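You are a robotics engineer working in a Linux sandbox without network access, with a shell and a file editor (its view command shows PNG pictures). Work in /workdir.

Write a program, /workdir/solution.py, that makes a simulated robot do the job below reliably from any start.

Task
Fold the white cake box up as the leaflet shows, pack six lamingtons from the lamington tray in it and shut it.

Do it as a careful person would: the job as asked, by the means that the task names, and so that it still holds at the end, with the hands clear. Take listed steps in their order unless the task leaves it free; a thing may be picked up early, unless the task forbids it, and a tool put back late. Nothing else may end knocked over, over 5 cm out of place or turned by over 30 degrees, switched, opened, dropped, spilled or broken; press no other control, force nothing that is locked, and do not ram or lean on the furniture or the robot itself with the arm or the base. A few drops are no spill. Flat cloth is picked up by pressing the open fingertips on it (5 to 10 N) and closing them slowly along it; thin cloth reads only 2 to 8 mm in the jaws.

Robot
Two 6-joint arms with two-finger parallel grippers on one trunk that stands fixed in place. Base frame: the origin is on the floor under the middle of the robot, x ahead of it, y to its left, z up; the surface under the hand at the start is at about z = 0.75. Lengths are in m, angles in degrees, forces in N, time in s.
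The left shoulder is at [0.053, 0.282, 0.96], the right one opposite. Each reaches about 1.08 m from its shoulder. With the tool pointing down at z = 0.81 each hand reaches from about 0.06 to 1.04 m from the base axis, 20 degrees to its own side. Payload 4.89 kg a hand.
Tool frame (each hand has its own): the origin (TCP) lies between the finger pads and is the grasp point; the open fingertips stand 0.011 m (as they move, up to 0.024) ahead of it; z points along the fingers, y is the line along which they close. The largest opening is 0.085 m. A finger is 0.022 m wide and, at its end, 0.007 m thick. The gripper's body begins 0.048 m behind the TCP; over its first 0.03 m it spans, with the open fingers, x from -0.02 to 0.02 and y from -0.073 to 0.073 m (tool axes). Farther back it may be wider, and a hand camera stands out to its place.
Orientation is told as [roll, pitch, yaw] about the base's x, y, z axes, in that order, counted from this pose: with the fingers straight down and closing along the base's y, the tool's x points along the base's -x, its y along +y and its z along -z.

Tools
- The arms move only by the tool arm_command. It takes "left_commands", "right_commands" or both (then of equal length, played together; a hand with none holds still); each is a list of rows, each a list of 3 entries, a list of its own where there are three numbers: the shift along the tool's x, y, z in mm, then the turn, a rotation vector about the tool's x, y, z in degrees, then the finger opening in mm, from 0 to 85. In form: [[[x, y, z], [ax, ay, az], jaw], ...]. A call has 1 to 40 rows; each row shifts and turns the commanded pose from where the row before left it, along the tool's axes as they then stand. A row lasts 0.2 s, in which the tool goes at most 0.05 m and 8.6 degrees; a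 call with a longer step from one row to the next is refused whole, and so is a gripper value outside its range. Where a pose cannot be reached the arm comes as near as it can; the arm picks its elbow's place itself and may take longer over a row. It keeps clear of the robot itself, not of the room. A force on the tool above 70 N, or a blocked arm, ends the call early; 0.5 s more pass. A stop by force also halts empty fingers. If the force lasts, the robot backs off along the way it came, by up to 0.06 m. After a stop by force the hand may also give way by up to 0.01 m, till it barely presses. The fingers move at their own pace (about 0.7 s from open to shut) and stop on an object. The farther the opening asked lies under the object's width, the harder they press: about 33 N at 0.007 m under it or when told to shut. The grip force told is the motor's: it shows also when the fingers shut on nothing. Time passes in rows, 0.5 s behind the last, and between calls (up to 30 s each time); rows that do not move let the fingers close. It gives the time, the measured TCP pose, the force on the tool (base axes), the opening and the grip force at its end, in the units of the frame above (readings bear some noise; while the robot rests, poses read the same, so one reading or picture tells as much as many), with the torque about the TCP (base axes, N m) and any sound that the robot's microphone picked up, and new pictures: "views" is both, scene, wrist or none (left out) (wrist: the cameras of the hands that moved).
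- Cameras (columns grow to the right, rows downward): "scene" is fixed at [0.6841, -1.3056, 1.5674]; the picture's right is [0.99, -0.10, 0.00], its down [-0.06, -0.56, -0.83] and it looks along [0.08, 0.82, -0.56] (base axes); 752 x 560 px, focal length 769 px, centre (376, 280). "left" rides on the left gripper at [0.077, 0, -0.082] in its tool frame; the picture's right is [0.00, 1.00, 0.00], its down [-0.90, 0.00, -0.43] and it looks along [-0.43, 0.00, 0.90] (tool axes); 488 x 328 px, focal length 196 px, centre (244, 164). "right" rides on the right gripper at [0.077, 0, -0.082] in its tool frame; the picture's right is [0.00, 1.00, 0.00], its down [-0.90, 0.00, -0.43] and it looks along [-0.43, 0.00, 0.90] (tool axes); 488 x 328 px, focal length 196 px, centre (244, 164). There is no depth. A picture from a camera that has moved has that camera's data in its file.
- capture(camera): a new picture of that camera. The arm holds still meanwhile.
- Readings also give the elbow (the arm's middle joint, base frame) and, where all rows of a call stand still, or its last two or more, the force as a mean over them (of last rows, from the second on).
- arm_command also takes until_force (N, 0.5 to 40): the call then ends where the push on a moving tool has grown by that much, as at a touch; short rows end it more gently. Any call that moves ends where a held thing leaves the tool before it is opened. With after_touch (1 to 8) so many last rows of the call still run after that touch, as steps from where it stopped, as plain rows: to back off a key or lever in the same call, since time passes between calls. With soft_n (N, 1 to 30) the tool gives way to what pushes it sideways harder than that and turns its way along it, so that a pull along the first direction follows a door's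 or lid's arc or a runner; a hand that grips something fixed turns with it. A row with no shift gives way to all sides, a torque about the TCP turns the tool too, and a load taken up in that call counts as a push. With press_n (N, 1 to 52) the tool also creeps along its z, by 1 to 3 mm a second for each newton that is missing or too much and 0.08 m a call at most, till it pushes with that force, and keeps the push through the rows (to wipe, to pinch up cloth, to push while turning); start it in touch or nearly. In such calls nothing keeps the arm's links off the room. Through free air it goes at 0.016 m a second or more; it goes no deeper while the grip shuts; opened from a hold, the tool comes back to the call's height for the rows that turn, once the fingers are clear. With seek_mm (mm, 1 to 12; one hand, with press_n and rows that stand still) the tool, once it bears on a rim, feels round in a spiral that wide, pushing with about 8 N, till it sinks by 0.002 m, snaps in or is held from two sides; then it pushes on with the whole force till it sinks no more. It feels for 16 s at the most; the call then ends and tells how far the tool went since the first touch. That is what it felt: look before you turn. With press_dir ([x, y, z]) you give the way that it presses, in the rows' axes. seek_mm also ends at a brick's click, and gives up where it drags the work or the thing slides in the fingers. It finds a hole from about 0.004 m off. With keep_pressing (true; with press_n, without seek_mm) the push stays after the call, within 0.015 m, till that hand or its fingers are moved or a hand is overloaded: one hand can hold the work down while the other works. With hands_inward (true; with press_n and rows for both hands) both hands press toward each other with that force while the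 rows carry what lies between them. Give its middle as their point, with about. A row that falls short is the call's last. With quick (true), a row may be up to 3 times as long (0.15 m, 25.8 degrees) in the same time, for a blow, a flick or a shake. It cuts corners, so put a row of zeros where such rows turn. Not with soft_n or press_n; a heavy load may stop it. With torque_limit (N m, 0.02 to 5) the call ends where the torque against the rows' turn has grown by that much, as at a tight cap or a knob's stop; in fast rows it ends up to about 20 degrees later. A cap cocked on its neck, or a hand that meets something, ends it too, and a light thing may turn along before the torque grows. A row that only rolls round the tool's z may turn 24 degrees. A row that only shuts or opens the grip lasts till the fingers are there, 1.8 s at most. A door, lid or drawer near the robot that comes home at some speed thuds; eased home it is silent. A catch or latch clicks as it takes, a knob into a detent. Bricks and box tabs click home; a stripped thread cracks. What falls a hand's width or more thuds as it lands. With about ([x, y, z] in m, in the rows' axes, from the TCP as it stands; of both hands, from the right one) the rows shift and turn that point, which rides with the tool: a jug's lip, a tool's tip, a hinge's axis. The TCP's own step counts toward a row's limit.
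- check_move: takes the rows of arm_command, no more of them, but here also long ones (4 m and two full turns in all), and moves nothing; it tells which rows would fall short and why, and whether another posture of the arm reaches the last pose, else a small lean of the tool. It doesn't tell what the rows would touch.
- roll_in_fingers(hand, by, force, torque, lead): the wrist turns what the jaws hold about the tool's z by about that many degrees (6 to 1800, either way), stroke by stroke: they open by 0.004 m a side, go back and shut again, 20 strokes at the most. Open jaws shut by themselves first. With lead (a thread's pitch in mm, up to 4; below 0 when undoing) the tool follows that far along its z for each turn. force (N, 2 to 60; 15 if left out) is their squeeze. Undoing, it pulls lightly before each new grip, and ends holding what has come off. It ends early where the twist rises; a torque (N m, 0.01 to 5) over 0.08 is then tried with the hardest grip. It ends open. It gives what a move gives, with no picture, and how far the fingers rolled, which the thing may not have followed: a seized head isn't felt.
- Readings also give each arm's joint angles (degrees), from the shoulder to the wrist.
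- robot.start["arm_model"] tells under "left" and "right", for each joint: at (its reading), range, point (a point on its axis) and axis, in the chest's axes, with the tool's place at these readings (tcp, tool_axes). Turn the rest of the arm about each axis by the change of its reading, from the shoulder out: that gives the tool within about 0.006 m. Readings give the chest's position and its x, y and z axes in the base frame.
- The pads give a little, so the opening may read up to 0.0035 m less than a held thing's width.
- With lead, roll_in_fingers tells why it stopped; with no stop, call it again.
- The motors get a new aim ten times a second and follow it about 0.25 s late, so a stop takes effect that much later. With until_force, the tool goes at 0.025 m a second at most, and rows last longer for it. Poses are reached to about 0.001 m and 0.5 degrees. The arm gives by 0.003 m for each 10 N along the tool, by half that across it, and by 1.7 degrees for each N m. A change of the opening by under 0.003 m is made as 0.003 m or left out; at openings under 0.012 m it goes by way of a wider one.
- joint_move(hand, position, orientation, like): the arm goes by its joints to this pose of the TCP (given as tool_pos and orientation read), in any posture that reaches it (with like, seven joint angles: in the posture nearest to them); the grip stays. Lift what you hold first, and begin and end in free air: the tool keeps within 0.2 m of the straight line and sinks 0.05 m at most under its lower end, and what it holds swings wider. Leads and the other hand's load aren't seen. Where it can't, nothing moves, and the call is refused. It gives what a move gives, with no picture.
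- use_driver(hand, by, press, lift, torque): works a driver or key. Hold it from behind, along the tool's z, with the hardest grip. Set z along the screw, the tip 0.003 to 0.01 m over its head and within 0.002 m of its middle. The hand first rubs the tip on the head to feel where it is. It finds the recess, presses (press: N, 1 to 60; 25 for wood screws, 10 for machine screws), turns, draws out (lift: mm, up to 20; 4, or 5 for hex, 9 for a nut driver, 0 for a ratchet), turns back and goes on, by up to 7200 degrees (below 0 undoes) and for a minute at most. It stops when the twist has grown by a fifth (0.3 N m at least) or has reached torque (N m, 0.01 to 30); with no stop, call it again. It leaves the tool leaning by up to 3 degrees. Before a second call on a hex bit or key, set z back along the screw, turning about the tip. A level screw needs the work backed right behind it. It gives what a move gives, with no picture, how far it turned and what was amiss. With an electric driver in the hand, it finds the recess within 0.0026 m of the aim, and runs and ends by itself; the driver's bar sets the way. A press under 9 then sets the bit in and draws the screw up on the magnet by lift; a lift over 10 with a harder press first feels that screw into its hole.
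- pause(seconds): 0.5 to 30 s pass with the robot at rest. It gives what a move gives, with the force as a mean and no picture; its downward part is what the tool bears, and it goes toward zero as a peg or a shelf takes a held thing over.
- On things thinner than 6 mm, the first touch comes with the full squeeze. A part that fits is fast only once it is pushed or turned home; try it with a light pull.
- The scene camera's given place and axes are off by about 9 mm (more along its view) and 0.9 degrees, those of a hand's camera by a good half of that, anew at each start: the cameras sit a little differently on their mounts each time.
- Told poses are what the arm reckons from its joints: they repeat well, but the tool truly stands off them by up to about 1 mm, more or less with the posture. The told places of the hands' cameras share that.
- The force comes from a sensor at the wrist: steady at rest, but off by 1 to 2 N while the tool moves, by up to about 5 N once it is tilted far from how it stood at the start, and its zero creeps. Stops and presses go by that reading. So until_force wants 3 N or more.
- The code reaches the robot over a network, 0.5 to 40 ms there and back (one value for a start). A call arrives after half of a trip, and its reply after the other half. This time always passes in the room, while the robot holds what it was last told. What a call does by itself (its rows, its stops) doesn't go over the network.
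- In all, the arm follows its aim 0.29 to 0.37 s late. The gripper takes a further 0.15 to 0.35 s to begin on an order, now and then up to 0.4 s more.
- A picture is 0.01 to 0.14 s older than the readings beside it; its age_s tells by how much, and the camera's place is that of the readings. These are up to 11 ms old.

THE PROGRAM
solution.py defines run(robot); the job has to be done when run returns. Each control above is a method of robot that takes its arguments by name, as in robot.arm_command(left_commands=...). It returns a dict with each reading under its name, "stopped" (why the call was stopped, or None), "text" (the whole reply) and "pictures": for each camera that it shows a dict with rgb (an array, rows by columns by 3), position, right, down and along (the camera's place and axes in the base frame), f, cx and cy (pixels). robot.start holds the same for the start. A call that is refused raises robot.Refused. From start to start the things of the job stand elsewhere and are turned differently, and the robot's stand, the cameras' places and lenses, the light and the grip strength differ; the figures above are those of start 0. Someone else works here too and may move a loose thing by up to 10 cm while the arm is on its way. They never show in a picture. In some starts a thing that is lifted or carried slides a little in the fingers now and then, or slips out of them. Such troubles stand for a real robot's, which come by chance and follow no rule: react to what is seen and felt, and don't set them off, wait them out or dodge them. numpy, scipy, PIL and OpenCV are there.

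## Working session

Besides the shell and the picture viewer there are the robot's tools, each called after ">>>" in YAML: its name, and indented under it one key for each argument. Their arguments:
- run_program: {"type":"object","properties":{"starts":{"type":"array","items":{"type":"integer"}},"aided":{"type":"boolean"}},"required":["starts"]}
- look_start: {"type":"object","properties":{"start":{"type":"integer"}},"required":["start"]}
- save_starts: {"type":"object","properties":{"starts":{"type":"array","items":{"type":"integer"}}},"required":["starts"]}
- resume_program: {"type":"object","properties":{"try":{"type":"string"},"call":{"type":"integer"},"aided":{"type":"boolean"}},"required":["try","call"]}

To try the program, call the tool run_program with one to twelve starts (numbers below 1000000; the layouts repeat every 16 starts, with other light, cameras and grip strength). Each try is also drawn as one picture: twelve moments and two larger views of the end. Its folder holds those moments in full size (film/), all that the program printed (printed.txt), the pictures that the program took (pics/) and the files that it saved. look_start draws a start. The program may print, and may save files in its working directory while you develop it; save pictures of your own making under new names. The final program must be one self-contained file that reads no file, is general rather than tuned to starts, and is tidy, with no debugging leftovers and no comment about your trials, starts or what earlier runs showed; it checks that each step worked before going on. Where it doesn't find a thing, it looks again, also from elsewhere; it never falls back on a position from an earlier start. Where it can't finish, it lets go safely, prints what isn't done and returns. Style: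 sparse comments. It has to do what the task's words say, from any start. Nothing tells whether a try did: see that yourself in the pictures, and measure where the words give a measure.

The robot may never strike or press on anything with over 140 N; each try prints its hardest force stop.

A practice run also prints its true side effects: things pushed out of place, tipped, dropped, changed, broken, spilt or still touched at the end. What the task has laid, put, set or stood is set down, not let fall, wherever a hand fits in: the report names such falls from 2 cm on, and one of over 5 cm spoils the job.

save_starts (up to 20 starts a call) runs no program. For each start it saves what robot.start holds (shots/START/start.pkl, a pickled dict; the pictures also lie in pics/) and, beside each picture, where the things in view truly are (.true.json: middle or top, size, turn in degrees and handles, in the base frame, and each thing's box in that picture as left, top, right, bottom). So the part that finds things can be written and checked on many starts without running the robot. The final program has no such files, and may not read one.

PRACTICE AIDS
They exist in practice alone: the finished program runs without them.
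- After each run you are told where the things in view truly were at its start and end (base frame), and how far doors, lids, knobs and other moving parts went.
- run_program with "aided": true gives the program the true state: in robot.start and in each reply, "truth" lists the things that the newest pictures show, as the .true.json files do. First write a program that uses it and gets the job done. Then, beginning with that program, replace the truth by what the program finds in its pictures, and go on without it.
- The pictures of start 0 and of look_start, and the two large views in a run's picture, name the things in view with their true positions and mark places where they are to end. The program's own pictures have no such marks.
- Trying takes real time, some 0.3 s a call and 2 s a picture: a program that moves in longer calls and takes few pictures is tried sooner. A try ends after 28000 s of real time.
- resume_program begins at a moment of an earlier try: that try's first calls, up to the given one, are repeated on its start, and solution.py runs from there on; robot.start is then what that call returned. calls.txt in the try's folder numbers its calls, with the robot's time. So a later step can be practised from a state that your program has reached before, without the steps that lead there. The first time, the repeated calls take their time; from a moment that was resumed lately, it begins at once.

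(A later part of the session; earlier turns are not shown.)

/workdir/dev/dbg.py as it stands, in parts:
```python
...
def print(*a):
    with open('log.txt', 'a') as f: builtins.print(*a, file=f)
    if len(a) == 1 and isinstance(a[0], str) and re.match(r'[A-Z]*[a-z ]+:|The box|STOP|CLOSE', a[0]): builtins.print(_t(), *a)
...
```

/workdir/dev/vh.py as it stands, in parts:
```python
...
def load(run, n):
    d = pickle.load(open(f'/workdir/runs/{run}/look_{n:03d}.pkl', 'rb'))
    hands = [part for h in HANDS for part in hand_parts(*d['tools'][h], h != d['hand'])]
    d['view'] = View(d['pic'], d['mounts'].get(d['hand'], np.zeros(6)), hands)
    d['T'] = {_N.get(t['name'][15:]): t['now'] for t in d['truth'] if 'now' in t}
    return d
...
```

View /tmp/in070.png

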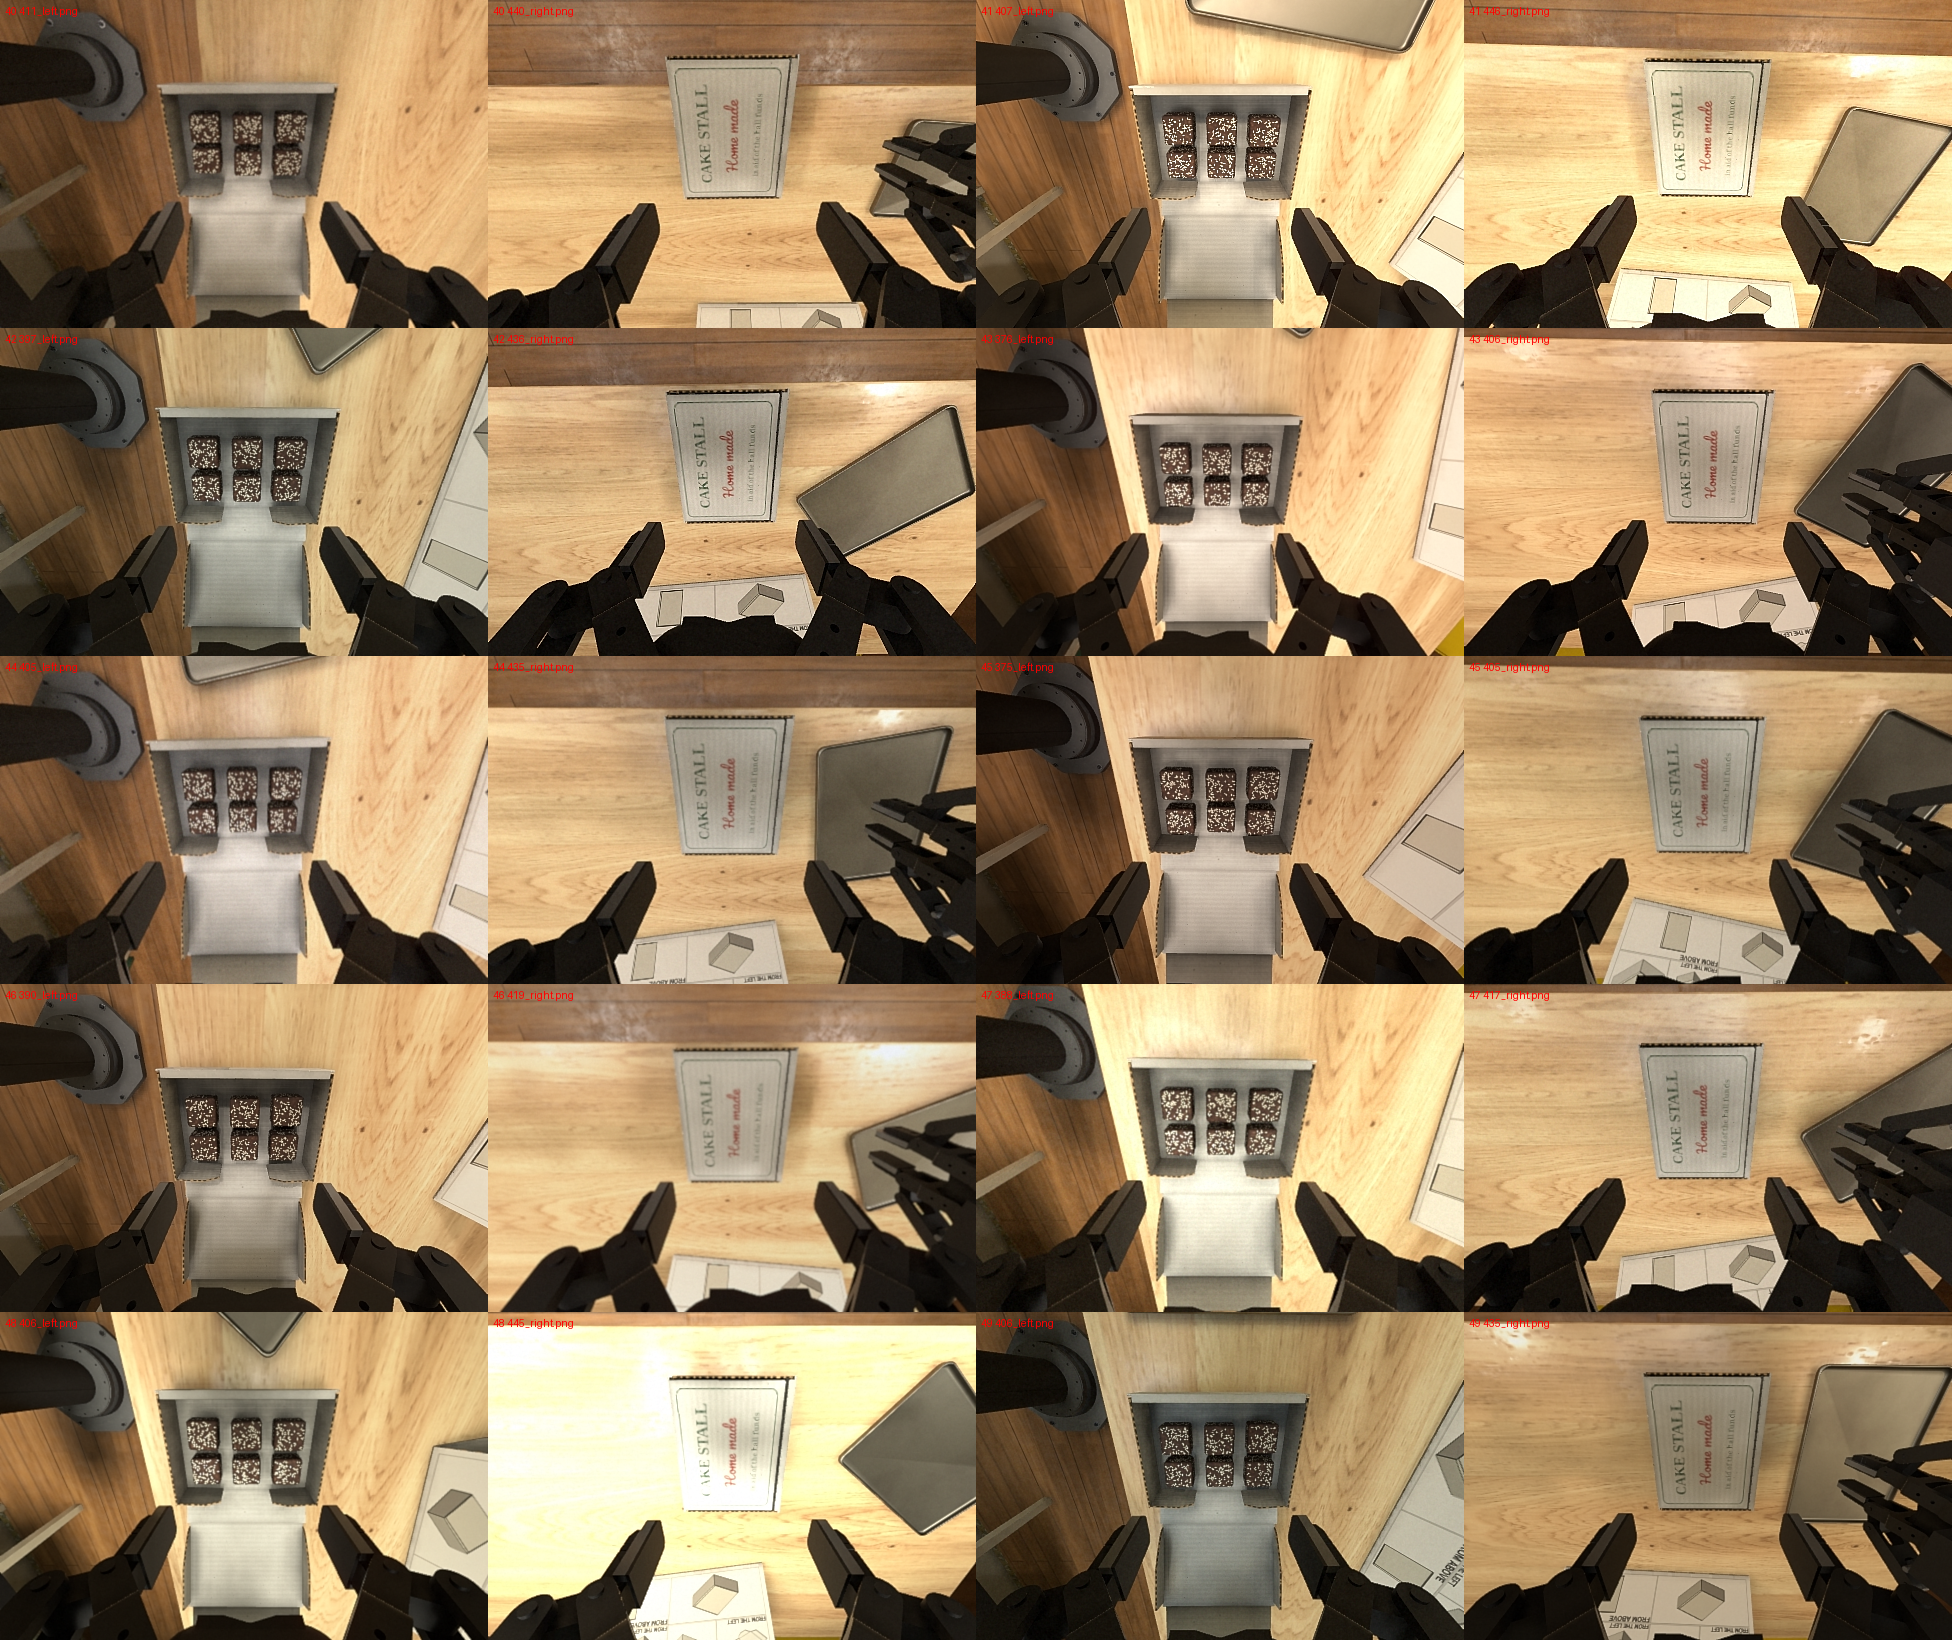

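```bash
cd /workdir; head -5 runs/070_start40/calls.txt; for s in $(seq 40 49); do echo -n "$s: "; cat runs/070_start$s/printed.txt | tr '\n' ' '; grep -ciE "left the tool|thud|slid" runs/070_start$s/calls.txt; done; cmp solution.py runs/070_start40/solution.py && echo same
```

```text
1 0.0 s capture
2 0.1 s capture
3 0.1 s capture
4 2.8 s arm_command
5 4.7 s arm_command
40: The box is folded, packed and shut. 0
41: The box is folded, packed and shut. 0
42: The box is folded, packed and shut. 0
43: The box is folded, packed and shut. 0
44: The box is folded, packed and shut. 0
45: The box is folded, packed and shut. 0
46: The box is folded, packed and shut. 0
47: The box is folded, packed and shut. 0
48: The box is folded, packed and shut. 0
49: The box is folded, packed and shut. 0
same
```

```bash
cd /workdir; cp solution.py dev/solution_070.py; cat > dev/picks.py <<'E'
import glob, json, os, sys
import numpy as np
for d in sorted(glob.glob(f'runs/{sys.argv[1]}_start*'), key=lambda p:int(p.split('start')[1])):
    L=sorted(glob.glob(d+'/pics/*_left.json'),key=lambda p:int(os.path.basename(p).split('_')[0]))
    P=[np.array(json.load(open(p))['position']) for p in L]
    low=[p for p in P if p[2]<0.93]
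    box=[p for p in P if abs(p[0]-0.71)<0.04 and -0.06<p[1]<0.04 and 1.02<p[2]<1.06]
    print(d, 'close looks at a cake', len(low), 'looks into the box', len(box))
E
python3 dev/picks.py 070
```

```text
runs/070_start40 close looks at a cake 6 looks into the box 7
runs/070_start41 close looks at a cake 6 looks into the box 7
runs/070_start42 close looks at a cake 6 looks into the box 7
runs/070_start43 close looks at a cake 6 looks into the box 7
runs/070_start44 close looks at a cake 8 looks into the box 8
runs/070_start45 close looks at a cake 6 looks into the box 7
runs/070_start46 close looks at a cake 6 looks into the box 7
runs/070_start47 close looks at a cake 6 looks into the box 7
runs/070_start48 close looks at a cake 6 looks into the box 7
runs/070_start49 close looks at a cake 6 looks into the box 7
```

>>> run_program:
  starts: [1010,20403,30612,41813,52054,63207,74408,185609,296810,408011,519212,730413]

```text
start 1010: the program ran to its end; ended at 756 s after 373 calls; force stops 0; side effects: none; picture: runs/071_start1010/film.png
truly, at the start (base frame, m): white cake box middle [0.761, -0.157, 0.751], turned 157.0 degrees; lamington middle [0.832, 0.275, 0.769], turned -28.0 degrees; white cake box inside top [0.76, -0.159, 0.753], turned 157.0 degrees; lamington middle [0.769, 0.137, 0.769], turned -30.0 degrees; lamington middle [0.7, 0.169, 0.769], turned -22.0 degrees; lamington middle [0.8, 0.206, 0.769], turned -21.0 degrees; lamington middle [0.731, 0.238, 0.769], turned -27.0 degrees; lamington middle [0.763, 0.307, 0.769], turned -19.0 degrees; white cake box right side middle [0.647, -0.108, 0.751], turned to 0.0 degrees (shut 90.0, open 0.0); white cake box right back ear middle [0.607, -0.2, 0.751], turned to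 0.0 degrees (shut 90.0, open 0.0); white cake box right front ear middle [0.686, -0.016, 0.751], turned to -0.0 degrees (shut 90.0, open 0.0); lamington tray middle [0.766, 0.222, 0.756], turned -25.0 degrees; white cake box right lid wing middle [0.577, -0.298, 0.751], turned to 0.0 degrees (shut 90.0, open 0.0); white cake box back wall middle [0.72, -0.251, 0.751], turned to -0.0 degrees (shut 90.0, open 0.0); white cake box front wall middle [0.801, -0.064, 0.751], turned to -0.0 degrees (shut 90.0, open 0.0); white cake box wall top middle [0.813, -0.036, 0.751], turned to -0.0 degrees (shut 90.0, open 0.0)
truly, at the end (base frame, m): white cake box middle [0.71, -0.083, 0.751], turned -180.0 degrees; lamington middle [0.767, -0.116, 0.768], turned -89.0 degrees; white cake box inside top [0.71, -0.085, 0.753], turned -180.0 degrees; lamington middle [0.711, -0.114, 0.768], turned -89.0 degrees; lamington middle [0.653, -0.116, 0.768], turned -90.0 degrees; lamington middle [0.767, -0.064, 0.768], turned -90.0 degrees; lamington middle [0.711, -0.064, 0.768], turned -89.0 degrees; lamington middle [0.653, -0.066, 0.768], turned -90.0 degrees; lamington tray middle [0.766, 0.222, 0.756], turned -25.0 degrees; white cake box wall top middle [0.71, -0.012, 0.807], turned to 86.5 degrees (shut 90.0, open 0.0); white cake box front wall middle [0.71, -0.008, 0.779], turned to 89.5 degrees (shut 90.0, open 0.0); white cake box inner wall middle [0.71, -0.016, 0.78], turned to 92.7 degrees (shut 90.0, open 0.0); white cake box lid flap middle [0.71, -0.019, 0.784], turned to 89.7 degrees (shut 90.0, open 0.0); white cake box right lid wing middle [0.62, -0.085, 0.786], turned to 95.0 degrees (shut 90.0, open 0.0); white cake box right side middle [0.613, -0.083, 0.779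], turned to 89.3 degrees (shut 90.0, open 0.0); white cake box lid middle [0.71, -0.088, 0.807], turned to 90.3 degrees (shut 90.0, open 0.0)
truly, parts that move: white cake box right side turns from 90 (shut) to 0 (open) degrees: 0 at the start, 0 to 134 on the way, 89.3 at the end; white cake box right back ear turns from 90 (shut) to 0 (open) degrees: 0 at the start, 0 to 153.7 on the way, 89.6 at the end; white cake box right front ear turns from 90 (shut) to 0 (open) degrees: -0 at the start, -0 to 151.6 on the way, 89.6 at the end; white cake box right lid wing turns from 90 (shut) to 0 (open) degrees: 0 at the start, 0 to 162.4 on the way, 95 at the end; white cake box back wall turns from 90 (shut) to 0 (open) degrees: -0 at the start, -0.1 to 90.4 on the way, 89.7 at the end; white cake box front wall turns from 90 (shut) to 0 (open) degrees: -0 at the start, -0.9 to 90.5 on the way, 89.5 at the end; white cake box wall top turns from 90 (shut) to 0 (open) degrees: -0 at the start, -0 to 97.1 on the way, 86.5 at the end; white cake box lid flap turns from 90 (shut) to 0 (open) degrees: 0 at the start, 0 to 111.8 on the way, 89.7 at the end
The box is folded, packed and shut.

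start 20403: the program ran to its end; ended at 791 s after 383 calls; force stops 0; side effects: none; picture: runs/071_start20403/film.png
truly, at the start (base frame, m): white cake box middle [0.738, -0.151, 0.751], turned -160.0 degrees; lamington middle [0.782, 0.159, 0.769], turned 67.0 degrees; white cake box inside top [0.739, -0.152, 0.753], turned -160.0 degrees; lamington middle [0.711, 0.186, 0.769], turned 75.0 degrees; lamington middle [0.853, 0.132, 0.769], turned 72.0 degrees; lamington middle [0.809, 0.23, 0.769], turned 73.0 degrees; lamington middle [0.88, 0.202, 0.769], turned 64.0 degrees; lamington middle [0.738, 0.257, 0.769], turned 66.0 degrees; white cake box right front ear middle [0.588, -0.098, 0.751], turned to -0.0 degrees (shut 90.0, open 0.0); white cake box right side middle [0.621, -0.192, 0.751], turned to -0.0 degrees (shut 90.0, open 0.0); white cake box front wall middle [0.704, -0.055, 0.751], turned to -0.0 degrees (shut 90.0, open 0.0); white cake box wall top middle [0.694, -0.026, 0.751], turned to -0.0 degrees (shut 90.0, open 0.0); white cake box right back ear middle [0.655, -0.287, 0.751], turned to 0.0 degrees (shut 90.0, open 0.0); white cake box inner wall middle [0.684, 0.003, 0.751], turned to -0.0 degrees (shut 90.0, open 0.0); white cake box back wall middle [0.772, -0.247, 0.751], turned to -0.0 degrees (shut 90.0, open 0.0); lamington tray middle [0.796, 0.194, 0.756], turned 69.0 degrees
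truly, at the end (base frame, m): white cake box middle [0.709, -0.084, 0.751], turned -180.0 degrees; lamington middle [0.767, -0.115, 0.768], turned 1.0 degrees; white cake box inside top [0.709, -0.086, 0.753], turned -180.0 degrees; lamington middle [0.71, -0.116, 0.768], turned 0.0 degrees; lamington middle [0.652, -0.118, 0.768], turned 0.0 degrees; lamington middle [0.766, -0.066, 0.768], turned 0.0 degrees; lamington middle [0.71, -0.065, 0.768], turned 1.0 degrees; lamington middle [0.653, -0.065, 0.768], turned 1.0 degrees; lamington tray middle [0.796, 0.194, 0.756], turned 69.0 degrees; white cake box wall top middle [0.709, -0.013, 0.807], turned to 85.1 degrees (shut 90.0, open 0.0); white cake box front wall middle [0.709, -0.01, 0.779], turned to 89.5 degrees (shut 90.0, open 0.0); white cake box inner wall middle [0.709, -0.017, 0.78], turned to 94.2 degrees (shut 90.0, open 0.0); white cake box lid flap middle [0.709, -0.021, 0.783], turned to 90.1 degrees (shut 90.0, open 0.0); white cake box right lid wing middle [0.619, -0.086, 0.786], turned to 96.3 degrees (shut 90.0, open 0.0); white cake box lid middle [0.709, -0.089, 0.807], turned to 90.0 degrees (shut 90.0, open 0.0); white cake box right side middle [0.613, -0.085, 0.779], turned to 89.8 degrees (shut 90.0, open 0.0)
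truly, parts that move: white cake box right front ear turns from 90 (shut) to 0 (open) degrees: -0 at the start, -1.9 to 152.3 on the way, 89.6 at the end; white cake box right side turns from 90 (shut) to 0 (open) degrees: -0 at the start, -0.1 to 135.3 on the way, 89.8 at the end; white cake box front wall turns from 90 (shut) to 0 (open) degrees: -0 at the start, -0.9 to 90.5 on the way, 89.5 at the end; white cake box wall top turns from 90 (shut) to 0 (open) degrees: -0 at the start, -0 to 97.3 on the way, 85.1 at the end; white cake box right back ear turns from 90 (shut) to 0 (open) degrees: 0 at the start, -1.9 to 153.6 on the way, 87.4 at the end; white cake box inner wall turns from 90 (shut) to 0 (open) degrees: -0 at the start, -0 to 109.4 on the way, 94.2 at the end; white cake box back wall turns from 90 (shut) to 0 (open) degrees: -0 at the start, -0.2 to 90.4 on the way, 90 at the end; white cake box right lid wing turns from 90 (shut) to 0 (open) degrees: 0 at the start, 0 to 164.4 on the way, 96.3 at the end
The box is folded, packed and shut.

start 30612: the program ran to its end; ended at 41 s after 32 calls; force stops 0; side effects: none; picture: runs/071_start30612/film.png
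truly, at the start (base frame, m): white cake box middle [0.718, -0.228, 0.751], turned -174.0 degrees; lamington middle [0.721, 0.114, 0.769], turned -10.0 degrees; white cake box inside top [0.719, -0.23, 0.753], turned -174.0 degrees; lamington middle [0.797, 0.104, 0.769], turned -4.0 degrees; lamington middle [0.787, 0.029, 0.769], turned -13.0 degrees; lamington middle [0.807, 0.179, 0.769], turned -11.0 degrees; lamington middle [0.732, 0.189, 0.769], turned -2.0 degrees; lamington middle [0.711, 0.039, 0.769], turned -5.0 degrees; white cake box right side middle [0.595, -0.241, 0.751], turned to 0.0 degrees (shut 90.0, open 0.0); white cake box right front ear middle [0.585, -0.142, 0.751], turned to -0.0 degrees (shut 90.0, open 0.0); lamington tray middle [0.759, 0.109, 0.756], turned -8.0 degrees; white cake box right back ear middle [0.605, -0.341, 0.751], turned to 0.0 degrees (shut 90.0, open 0.0); white cake box front wall middle [0.708, -0.127, 0.751], turned to -0.0 degrees (shut 90.0, open 0.0); white cake box back wall middle [0.729, -0.33, 0.751], turned to -0.0 degrees (shut 90.0, open 0.0); white cake box wall top middle [0.705, -0.096, 0.751], turned to -0.0 degrees (shut 90.0, open 0.0); white cake box inner wall middle [0.702, -0.066, 0.751], turned to -0.0 degrees (shut 90.0, open 0.0)
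truly, at the end (base frame, m): white cake box middle [0.718, -0.228, 0.751], turned -174.0 degrees; lamington middle [0.721, 0.114, 0.769], turned -10.0 degrees; white cake box inside top [0.719, -0.23, 0.753], turned -174.0 degrees; lamington middle [0.797, 0.104, 0.769], turned -4.0 degrees; lamington middle [0.787, 0.029, 0.769], turned -13.0 degrees; lamington middle [0.807, 0.179, 0.769], turned -11.0 degrees; lamington middle [0.732, 0.189, 0.769], turned -2.0 degrees; lamington middle [0.711, 0.039, 0.769], turned -5.0 degrees; white cake box right lid wing middle [0.627, -0.44, 0.751], turned to 0.0 degrees (shut 90.0, open 0.0); white cake box lid middle [0.739, -0.426, 0.751], turned to 0.0 degrees (shut 90.0, open 0.0); white cake box right back ear middle [0.605, -0.341, 0.751], turned to 0.0 degrees (shut 90.0, open 0.0); white cake box lid flap middle [0.748, -0.517, 0.751], turned to 0.0 degrees (shut 90.0, open 0.0); white cake box back wall middle [0.729, -0.33, 0.751], turned to -0.0 degrees (shut 90.0, open 0.0); lamington tray middle [0.759, 0.109, 0.756], turned -8.0 degrees; white cake box right side middle [0.595, -0.241, 0.751], turned to 0.0 degrees (shut 90.0, open 0.0); white cake box left lid wing middle [0.851, -0.417, 0.751], turned to 0.0 degrees (shut 90.0, open 0.0)
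truly, parts that move: white cake box right side turns from 90 (shut) to 0 (open) degrees: 0 at the start, 0 to 0 on the way, 0 at the end; white cake box right front ear turns from 90 (shut) to 0 (open) degrees: -0 at the start, -0 to -0 on the way, -0 at the end; white cake box right back ear turns from 90 (shut) to 0 (open) degrees: 0 at the start, 0 to 0 on the way, 0 at the end; white cake box front wall turns from 90 (shut) to 0 (open) degrees: -0 at the start, -0 to -0 on the way, -0 at the end; white cake box back wall turns from 90 (shut) to 0 (open) degrees: -0 at the start, -0 to -0 on the way, -0 at the end; white cake box wall top turns from 90 (shut) to 0 (open) degrees: -0 at the start, -0 to -0 on the way, -0 at the end; white cake box inner wall turns from 90 (shut) to 0 (open) degrees: -0 at the start, -0 to -0 on the way, -0 at the end; white cake box right lid wing turns from 90 (shut) to 0 (open) degrees: 0 at the start, 0 to 0 on the way, 0 at the end
making room: the tray is not to be seen
making room: the tray is not to be seen
making room: the tray is not to be seen
making room: the tray is not to be seen
Not done: making room, laying the box straight, folding the sides, folding the back ears, folding the front ears, raising the front wall, locking the front wall, folding the lid flaps, raising the back wall, packing, shutting the lid, putting the tray back

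start 41813: the program ran to its end; ended at 833 s after 412 calls; force stops 0; side effects: none; picture: runs/071_start41813/film.png
truly, at the start (base frame, m): white cake box middle [0.721, -0.334, 0.751], turned 176.0 degrees; lamington middle [0.72, 0.104, 0.769], turned 132.0 degrees; white cake box inside top [0.721, -0.336, 0.753], turned 176.0 degrees; lamington middle [0.78, 0.15, 0.769], turned 123.0 degrees; lamington middle [0.706, -0.003, 0.769], turned 134.0 degrees; lamington middle [0.826, 0.09, 0.769], turned 131.0 degrees; lamington middle [0.66, 0.057, 0.769], turned 125.0 degrees; lamington middle [0.766, 0.044, 0.769], turned 126.0 degrees; white cake box right side middle [0.598, -0.326, 0.751], turned to 0.0 degrees (shut 90.0, open 0.0); white cake box right back ear middle [0.591, -0.426, 0.751], turned to 0.0 degrees (shut 90.0, open 0.0); white cake box right front ear middle [0.604, -0.226, 0.751], turned to -0.0 degrees (shut 90.0, open 0.0); white cake box back wall middle [0.715, -0.436, 0.751], turned to -0.0 degrees (shut 90.0, open 0.0); white cake box front wall middle [0.728, -0.233, 0.751], turned to -0.0 degrees (shut 90.0, open 0.0); white cake box right lid wing middle [0.596, -0.528, 0.751], turned to 0.0 degrees (shut 90.0, open 0.0); white cake box wall top middle [0.73, -0.202, 0.751], turned to -0.0 degrees (shut 90.0, open 0.0); lamington tray middle [0.743, 0.074, 0.756], turned 128.0 degrees
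truly, at the end (base frame, m): white cake box middle [0.71, -0.181, 0.751], turned -180.0 degrees; white cake box right back ear middle [0.643, -0.252, 0.779], turned to 89.5 degrees (shut 90.0, open 0.0); lamington tray middle [0.737, 0.075, 0.756], turned 126.0 degrees; white cake box back wall middle [0.711, -0.256, 0.779], turned to 88.3 degrees (shut 90.0, open 0.0); white cake box lid middle [0.71, -0.188, 0.806], turned to 91.7 degrees (shut 90.0, open 0.0); white cake box right lid wing middle [0.62, -0.185, 0.786], turned to 94.5 degrees (shut 90.0, open 0.0); white cake box right side middle [0.613, -0.182, 0.779], turned to 89.4 degrees (shut 90.0, open 0.0); white cake box wall top middle [0.71, -0.11, 0.807], turned to 86.6 degrees (shut 90.0, open 0.0); white cake box left side middle [0.807, -0.18, 0.779], turned to 89.3 degrees (shut 90.0, open 0.0); white cake box front wall middle [0.71, -0.107, 0.779], turned to 89.5 degrees (shut 90.0, open 0.0); white cake box inner wall middle [0.71, -0.114, 0.78], turned to 92.6 degrees (shut 90.0, open 0.0); white cake box lid flap middle [0.71, -0.118, 0.783], turned to 88.2 degrees (shut 90.0, open 0.0)
truly, parts that move: white cake box right side turns from 90 (shut) to 0 (open) degrees: 0 at the start, 0 to 134.2 on the way, 89.4 at the end; white cake box right back ear turns from 90 (shut) to 0 (open) degrees: 0 at the start, -0.2 to 154.6 on the way, 89.5 at the end; white cake box right front ear turns from 90 (shut) to 0 (open) degrees: -0 at the start, -0.2 to 150.7 on the way, 89.6 at the end; white cake box back wall turns from 90 (shut) to 0 (open) degrees: -0 at the start, -0.1 to 90.4 on the way, 88.3 at the end; white cake box front wall turns from 90 (shut) to 0 (open) degrees: -0 at the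 start, -0.8 to 90.5 on the way, 89.5 at the end; white cake box right lid wing turns from 90 (shut) to 0 (open) degrees: 0 at the start, 0 to 161.5 on the way, 94.5 at the end; white cake box wall top turns from 90 (shut) to 0 (open) degrees: -0 at the start, -0 to 97.1 on the way, 86.6 at the end; white cake box lid turns from 90 (shut) to 0 (open) degrees: 0 at the start, -1.2 to 91.7 on the way, 91.7 at the end
raising the front wall: something is in the way of the hand
The box is folded, packed and shut.

start 52054: the program ran to its end; ended at 798 s after 398 calls; force stops 0; side effects: none; picture: runs/071_start52054/film.png
truly, at the start (base frame, m): white cake box middle [0.753, -0.354, 0.751], turned 152.0 degrees; lamington middle [0.717, 0.102, 0.769], turned 147.0 degrees; white cake box inside top [0.752, -0.356, 0.753], turned 152.0 degrees; lamington middle [0.748, -0.001, 0.769], turned 150.0 degrees; lamington middle [0.681, 0.035, 0.769], turned 156.0 degrees; lamington middle [0.645, -0.032, 0.769], turned 149.0 degrees; lamington middle [0.712, -0.068, 0.769], turned 158.0 degrees; lamington middle [0.784, 0.066, 0.769], turned 155.0 degrees; white cake box right side middle [0.643, -0.296, 0.751], turned to 0.0 degrees (shut 90.0, open 0.0); white cake box right back ear middle [0.597, -0.384, 0.751], turned to 0.0 degrees (shut 90.0, open 0.0); white cake box back wall middle [0.705, -0.444, 0.751], turned to -0.0 degrees (shut 90.0, open 0.0); white cake box right front ear middle [0.69, -0.208, 0.751], turned to -0.0 degrees (shut 90.0, open 0.0); white cake box front wall middle [0.801, -0.264, 0.751], turned to -0.0 degrees (shut 90.0, open 0.0); white cake box wall top middle [0.815, -0.237, 0.751], turned to -0.0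 degrees (shut 90.0, open 0.0); white cake box right lid wing middle [0.559, -0.479, 0.751], turned to 0.0 degrees (shut 90.0, open 0.0); white cake box inner wall middle [0.829, -0.21, 0.751], turned to -0.0 degrees (shut 90.0, open 0.0)
truly, at the end (base frame, m): white cake box middle [0.708, -0.242, 0.751], turned -180.0 degrees; white cake box back wall middle [0.708, -0.318, 0.779], turned to 87.7 degrees (shut 90.0, open 0.0); white cake box lid middle [0.708, -0.25, 0.806], turned to 92.4 degrees (shut 90.0, open 0.0); white cake box right lid wing middle [0.617, -0.247, 0.786], turned to 94.2 degrees (shut 90.0, open 0.0); white cake box right side middle [0.611, -0.243, 0.779], turned to 89.5 degrees (shut 90.0, open 0.0); lamington tray middle [0.716, 0.02, 0.756], turned 152.0 degrees; white cake box wall top middle [0.708, -0.171, 0.807], turned to 85.9 degrees (shut 90.0, open 0.0); white cake box left side middle [0.805, -0.242, 0.779], turned to 89.3 degrees (shut 90.0, open 0.0); white cake box lid flap middle [0.708, -0.18, 0.783], turned to 87.4 degrees (shut 90.0, open 0.0); white cake box inner wall middle [0.708, -0.175, 0.78], turned to 93.3 degrees (shut 90.0, open 0.0); white cake box front wall middle [0.708, -0.168, 0.779], turned to 89.5 degrees (shut 90.0, open 0.0)
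truly, parts that move: white cake box right side turns from 90 (shut) to 0 (open) degrees: 0 at the start, 0 to 134.1 on the way, 89.5 at the end; white cake box right back ear turns from 90 (shut) to 0 (open) degrees: 0 at the start, 0 to 153.5 on the way, 89.5 at the end; white cake box back wall turns from 90 (shut) to 0 (open) degrees: -0 at the start, -0.1 to 90.4 on the way, 87.7 at the end; white cake box right front ear turns from 90 (shut) to 0 (open) degrees: -0 at the start, -0 to 149.5 on the way, 89.6 at the end; white cake box front wall turns from 90 (shut) to 0 (open) degrees: -0 at the start, -0.9 to 90.5 on the way, 89.5 at the end; white cake box wall top turns from 90 (shut) to 0 (open) degrees: -0 at the start, -0 to 97.3 on the way, 85.9 at the end; white cake box right lid wing turns from 90 (shut) to 0 (open) degrees: 0 at the start, 0 to 161.4 on the way, 94.2 at the end; white cake box inner wall turns from 90 (shut) to 0 (open) degrees: -0 at the start, -0 to 109.5 on the way, 93.3 at the end
The box is folded, packed and shut.

start 63207: the program ran to its end; ended at 784 s after 386 calls; force stops 0; side effects: none; picture: runs/071_start63207/film.png
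truly, at the start (base frame, m): white cake box middle [0.809, -0.172, 0.751], turned 174.0 degrees; lamington middle [0.735, 0.191, 0.769], turned -85.0 degrees; white cake box inside top [0.809, -0.174, 0.753], turned 174.0 degrees; lamington middle [0.811, 0.194, 0.769], turned -90.0 degrees; lamington middle [0.887, 0.197, 0.769], turned -82.0 degrees; lamington middle [0.738, 0.115, 0.769], turned -93.0 degrees; lamington middle [0.89, 0.121, 0.769], turned -91.0 degrees; lamington middle [0.814, 0.118, 0.769], turned -84.0 degrees; white cake box right side middle [0.685, -0.159, 0.751], turned to -0.0 degrees (shut 90.0, open 0.0); white cake box right back ear middle [0.675, -0.258, 0.751], turned to 0.0 degrees (shut 90.0, open 0.0); white cake box right front ear middle [0.696, -0.059, 0.751], turned to -0.0 degrees (shut 90.0, open 0.0); white cake box right lid wing middle [0.675, -0.36, 0.751], turned to 0.0 degrees (shut 90.0, open 0.0); white cake box back wall middle [0.798, -0.273, 0.751], turned to -0.0 degrees (shut 90.0, open 0.0); white cake box front wall middle [0.82, -0.071, 0.751], turned to -0.0 degrees (shut 90.0, open 0.0); white cake box lid middle [0.788, -0.369, 0.751], turned to 0.0 degrees (shut 90.0, open 0.0); white cake box wall top middle [0.823, -0.04, 0.751], turned to -0.0 degrees (shut 90.0, open 0.0)
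truly, at the end (base frame, m): white cake box middle [0.709, -0.083, 0.751], turned -180.0 degrees; lamington middle [0.765, -0.114, 0.768], turned -90.0 degrees; white cake box inside top [0.709, -0.085, 0.753], turned -180.0 degrees; lamington middle [0.709, -0.115, 0.768], turned -90.0 degrees; lamington middle [0.651, -0.114, 0.768], turned -90.0 degrees; lamington middle [0.766, -0.062, 0.768], turned -90.0 degrees; lamington middle [0.708, -0.064, 0.768], turned -90.0 degrees; lamington middle [0.651, -0.064, 0.768], turned -90.0 degrees; lamington tray middle [0.813, 0.156, 0.756], turned -88.0 degrees; white cake box wall top middle [0.708, -0.012, 0.807], turned to 86.0 degrees (shut 90.0, open 0.0); white cake box front wall middle [0.708, -0.009, 0.779], turned to 89.5 degrees (shut 90.0, open 0.0); white cake box inner wall middle [0.708, -0.016, 0.78], turned to 93.2 degrees (shut 90.0, open 0.0); white cake box lid flap middle [0.708, -0.02, 0.783], turned to 90.0 degrees (shut 90.0, open 0.0); white cake box right lid wing middle [0.619, -0.085, 0.786], turned to 97.2 degrees (shut 90.0, open 0.0); white cake box lid middle [0.709, -0.088, 0.806], turned to 90.1 degrees (shut 90.0, open 0.0); white cake box right side middle [0.612, -0.084, 0.779], turned to 89.8 degrees (shut 90.0, open 0.0)
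truly, parts that move: white cake box right side turns from 90 (shut) to 0 (open) degrees: -0 at the start, -0.8 to 135.5 on the way, 89.8 at the end; white cake box right back ear turns from 90 (shut) to 0 (open) degrees: 0 at the start, -2.2 to 155.3 on the way, 89.6 at the end; white cake box right front ear turns from 90 (shut) to 0 (open) degrees: -0 at the start, -2.2 to 151.9 on the way, 89.6 at the end; white cake box right lid wing turns from 90 (shut) to 0 (open) degrees: 0 at the start, -2.2 to 166 on the way, 97.2 at the end; white cake box back wall turns from 90 (shut) to 0 (open) degrees: -0 at the start, -0.3 to 90.4 on the way, 90 at the end; white cake box front wall turns from 90 (shut) to 0 (open) degrees: -0 at the start, -0.8 to 90.5 on the way, 89.5 at the end; white cake box lid turns from 90 (shut) to 0 (open) degrees: 0 at the start, -0.8 to 90.1 on the way, 90.1 at the end; white cake box wall top turns from 90 (shut) to 0 (open) degrees: -0 at the start, -0 to 97.3 on the way, 86 at the end
The box is folded, packed and shut.

start 74408: the program ran to its end; ended at 790 s after 395 calls; force stops 0; side effects: none; picture: runs/071_start74408/film.png
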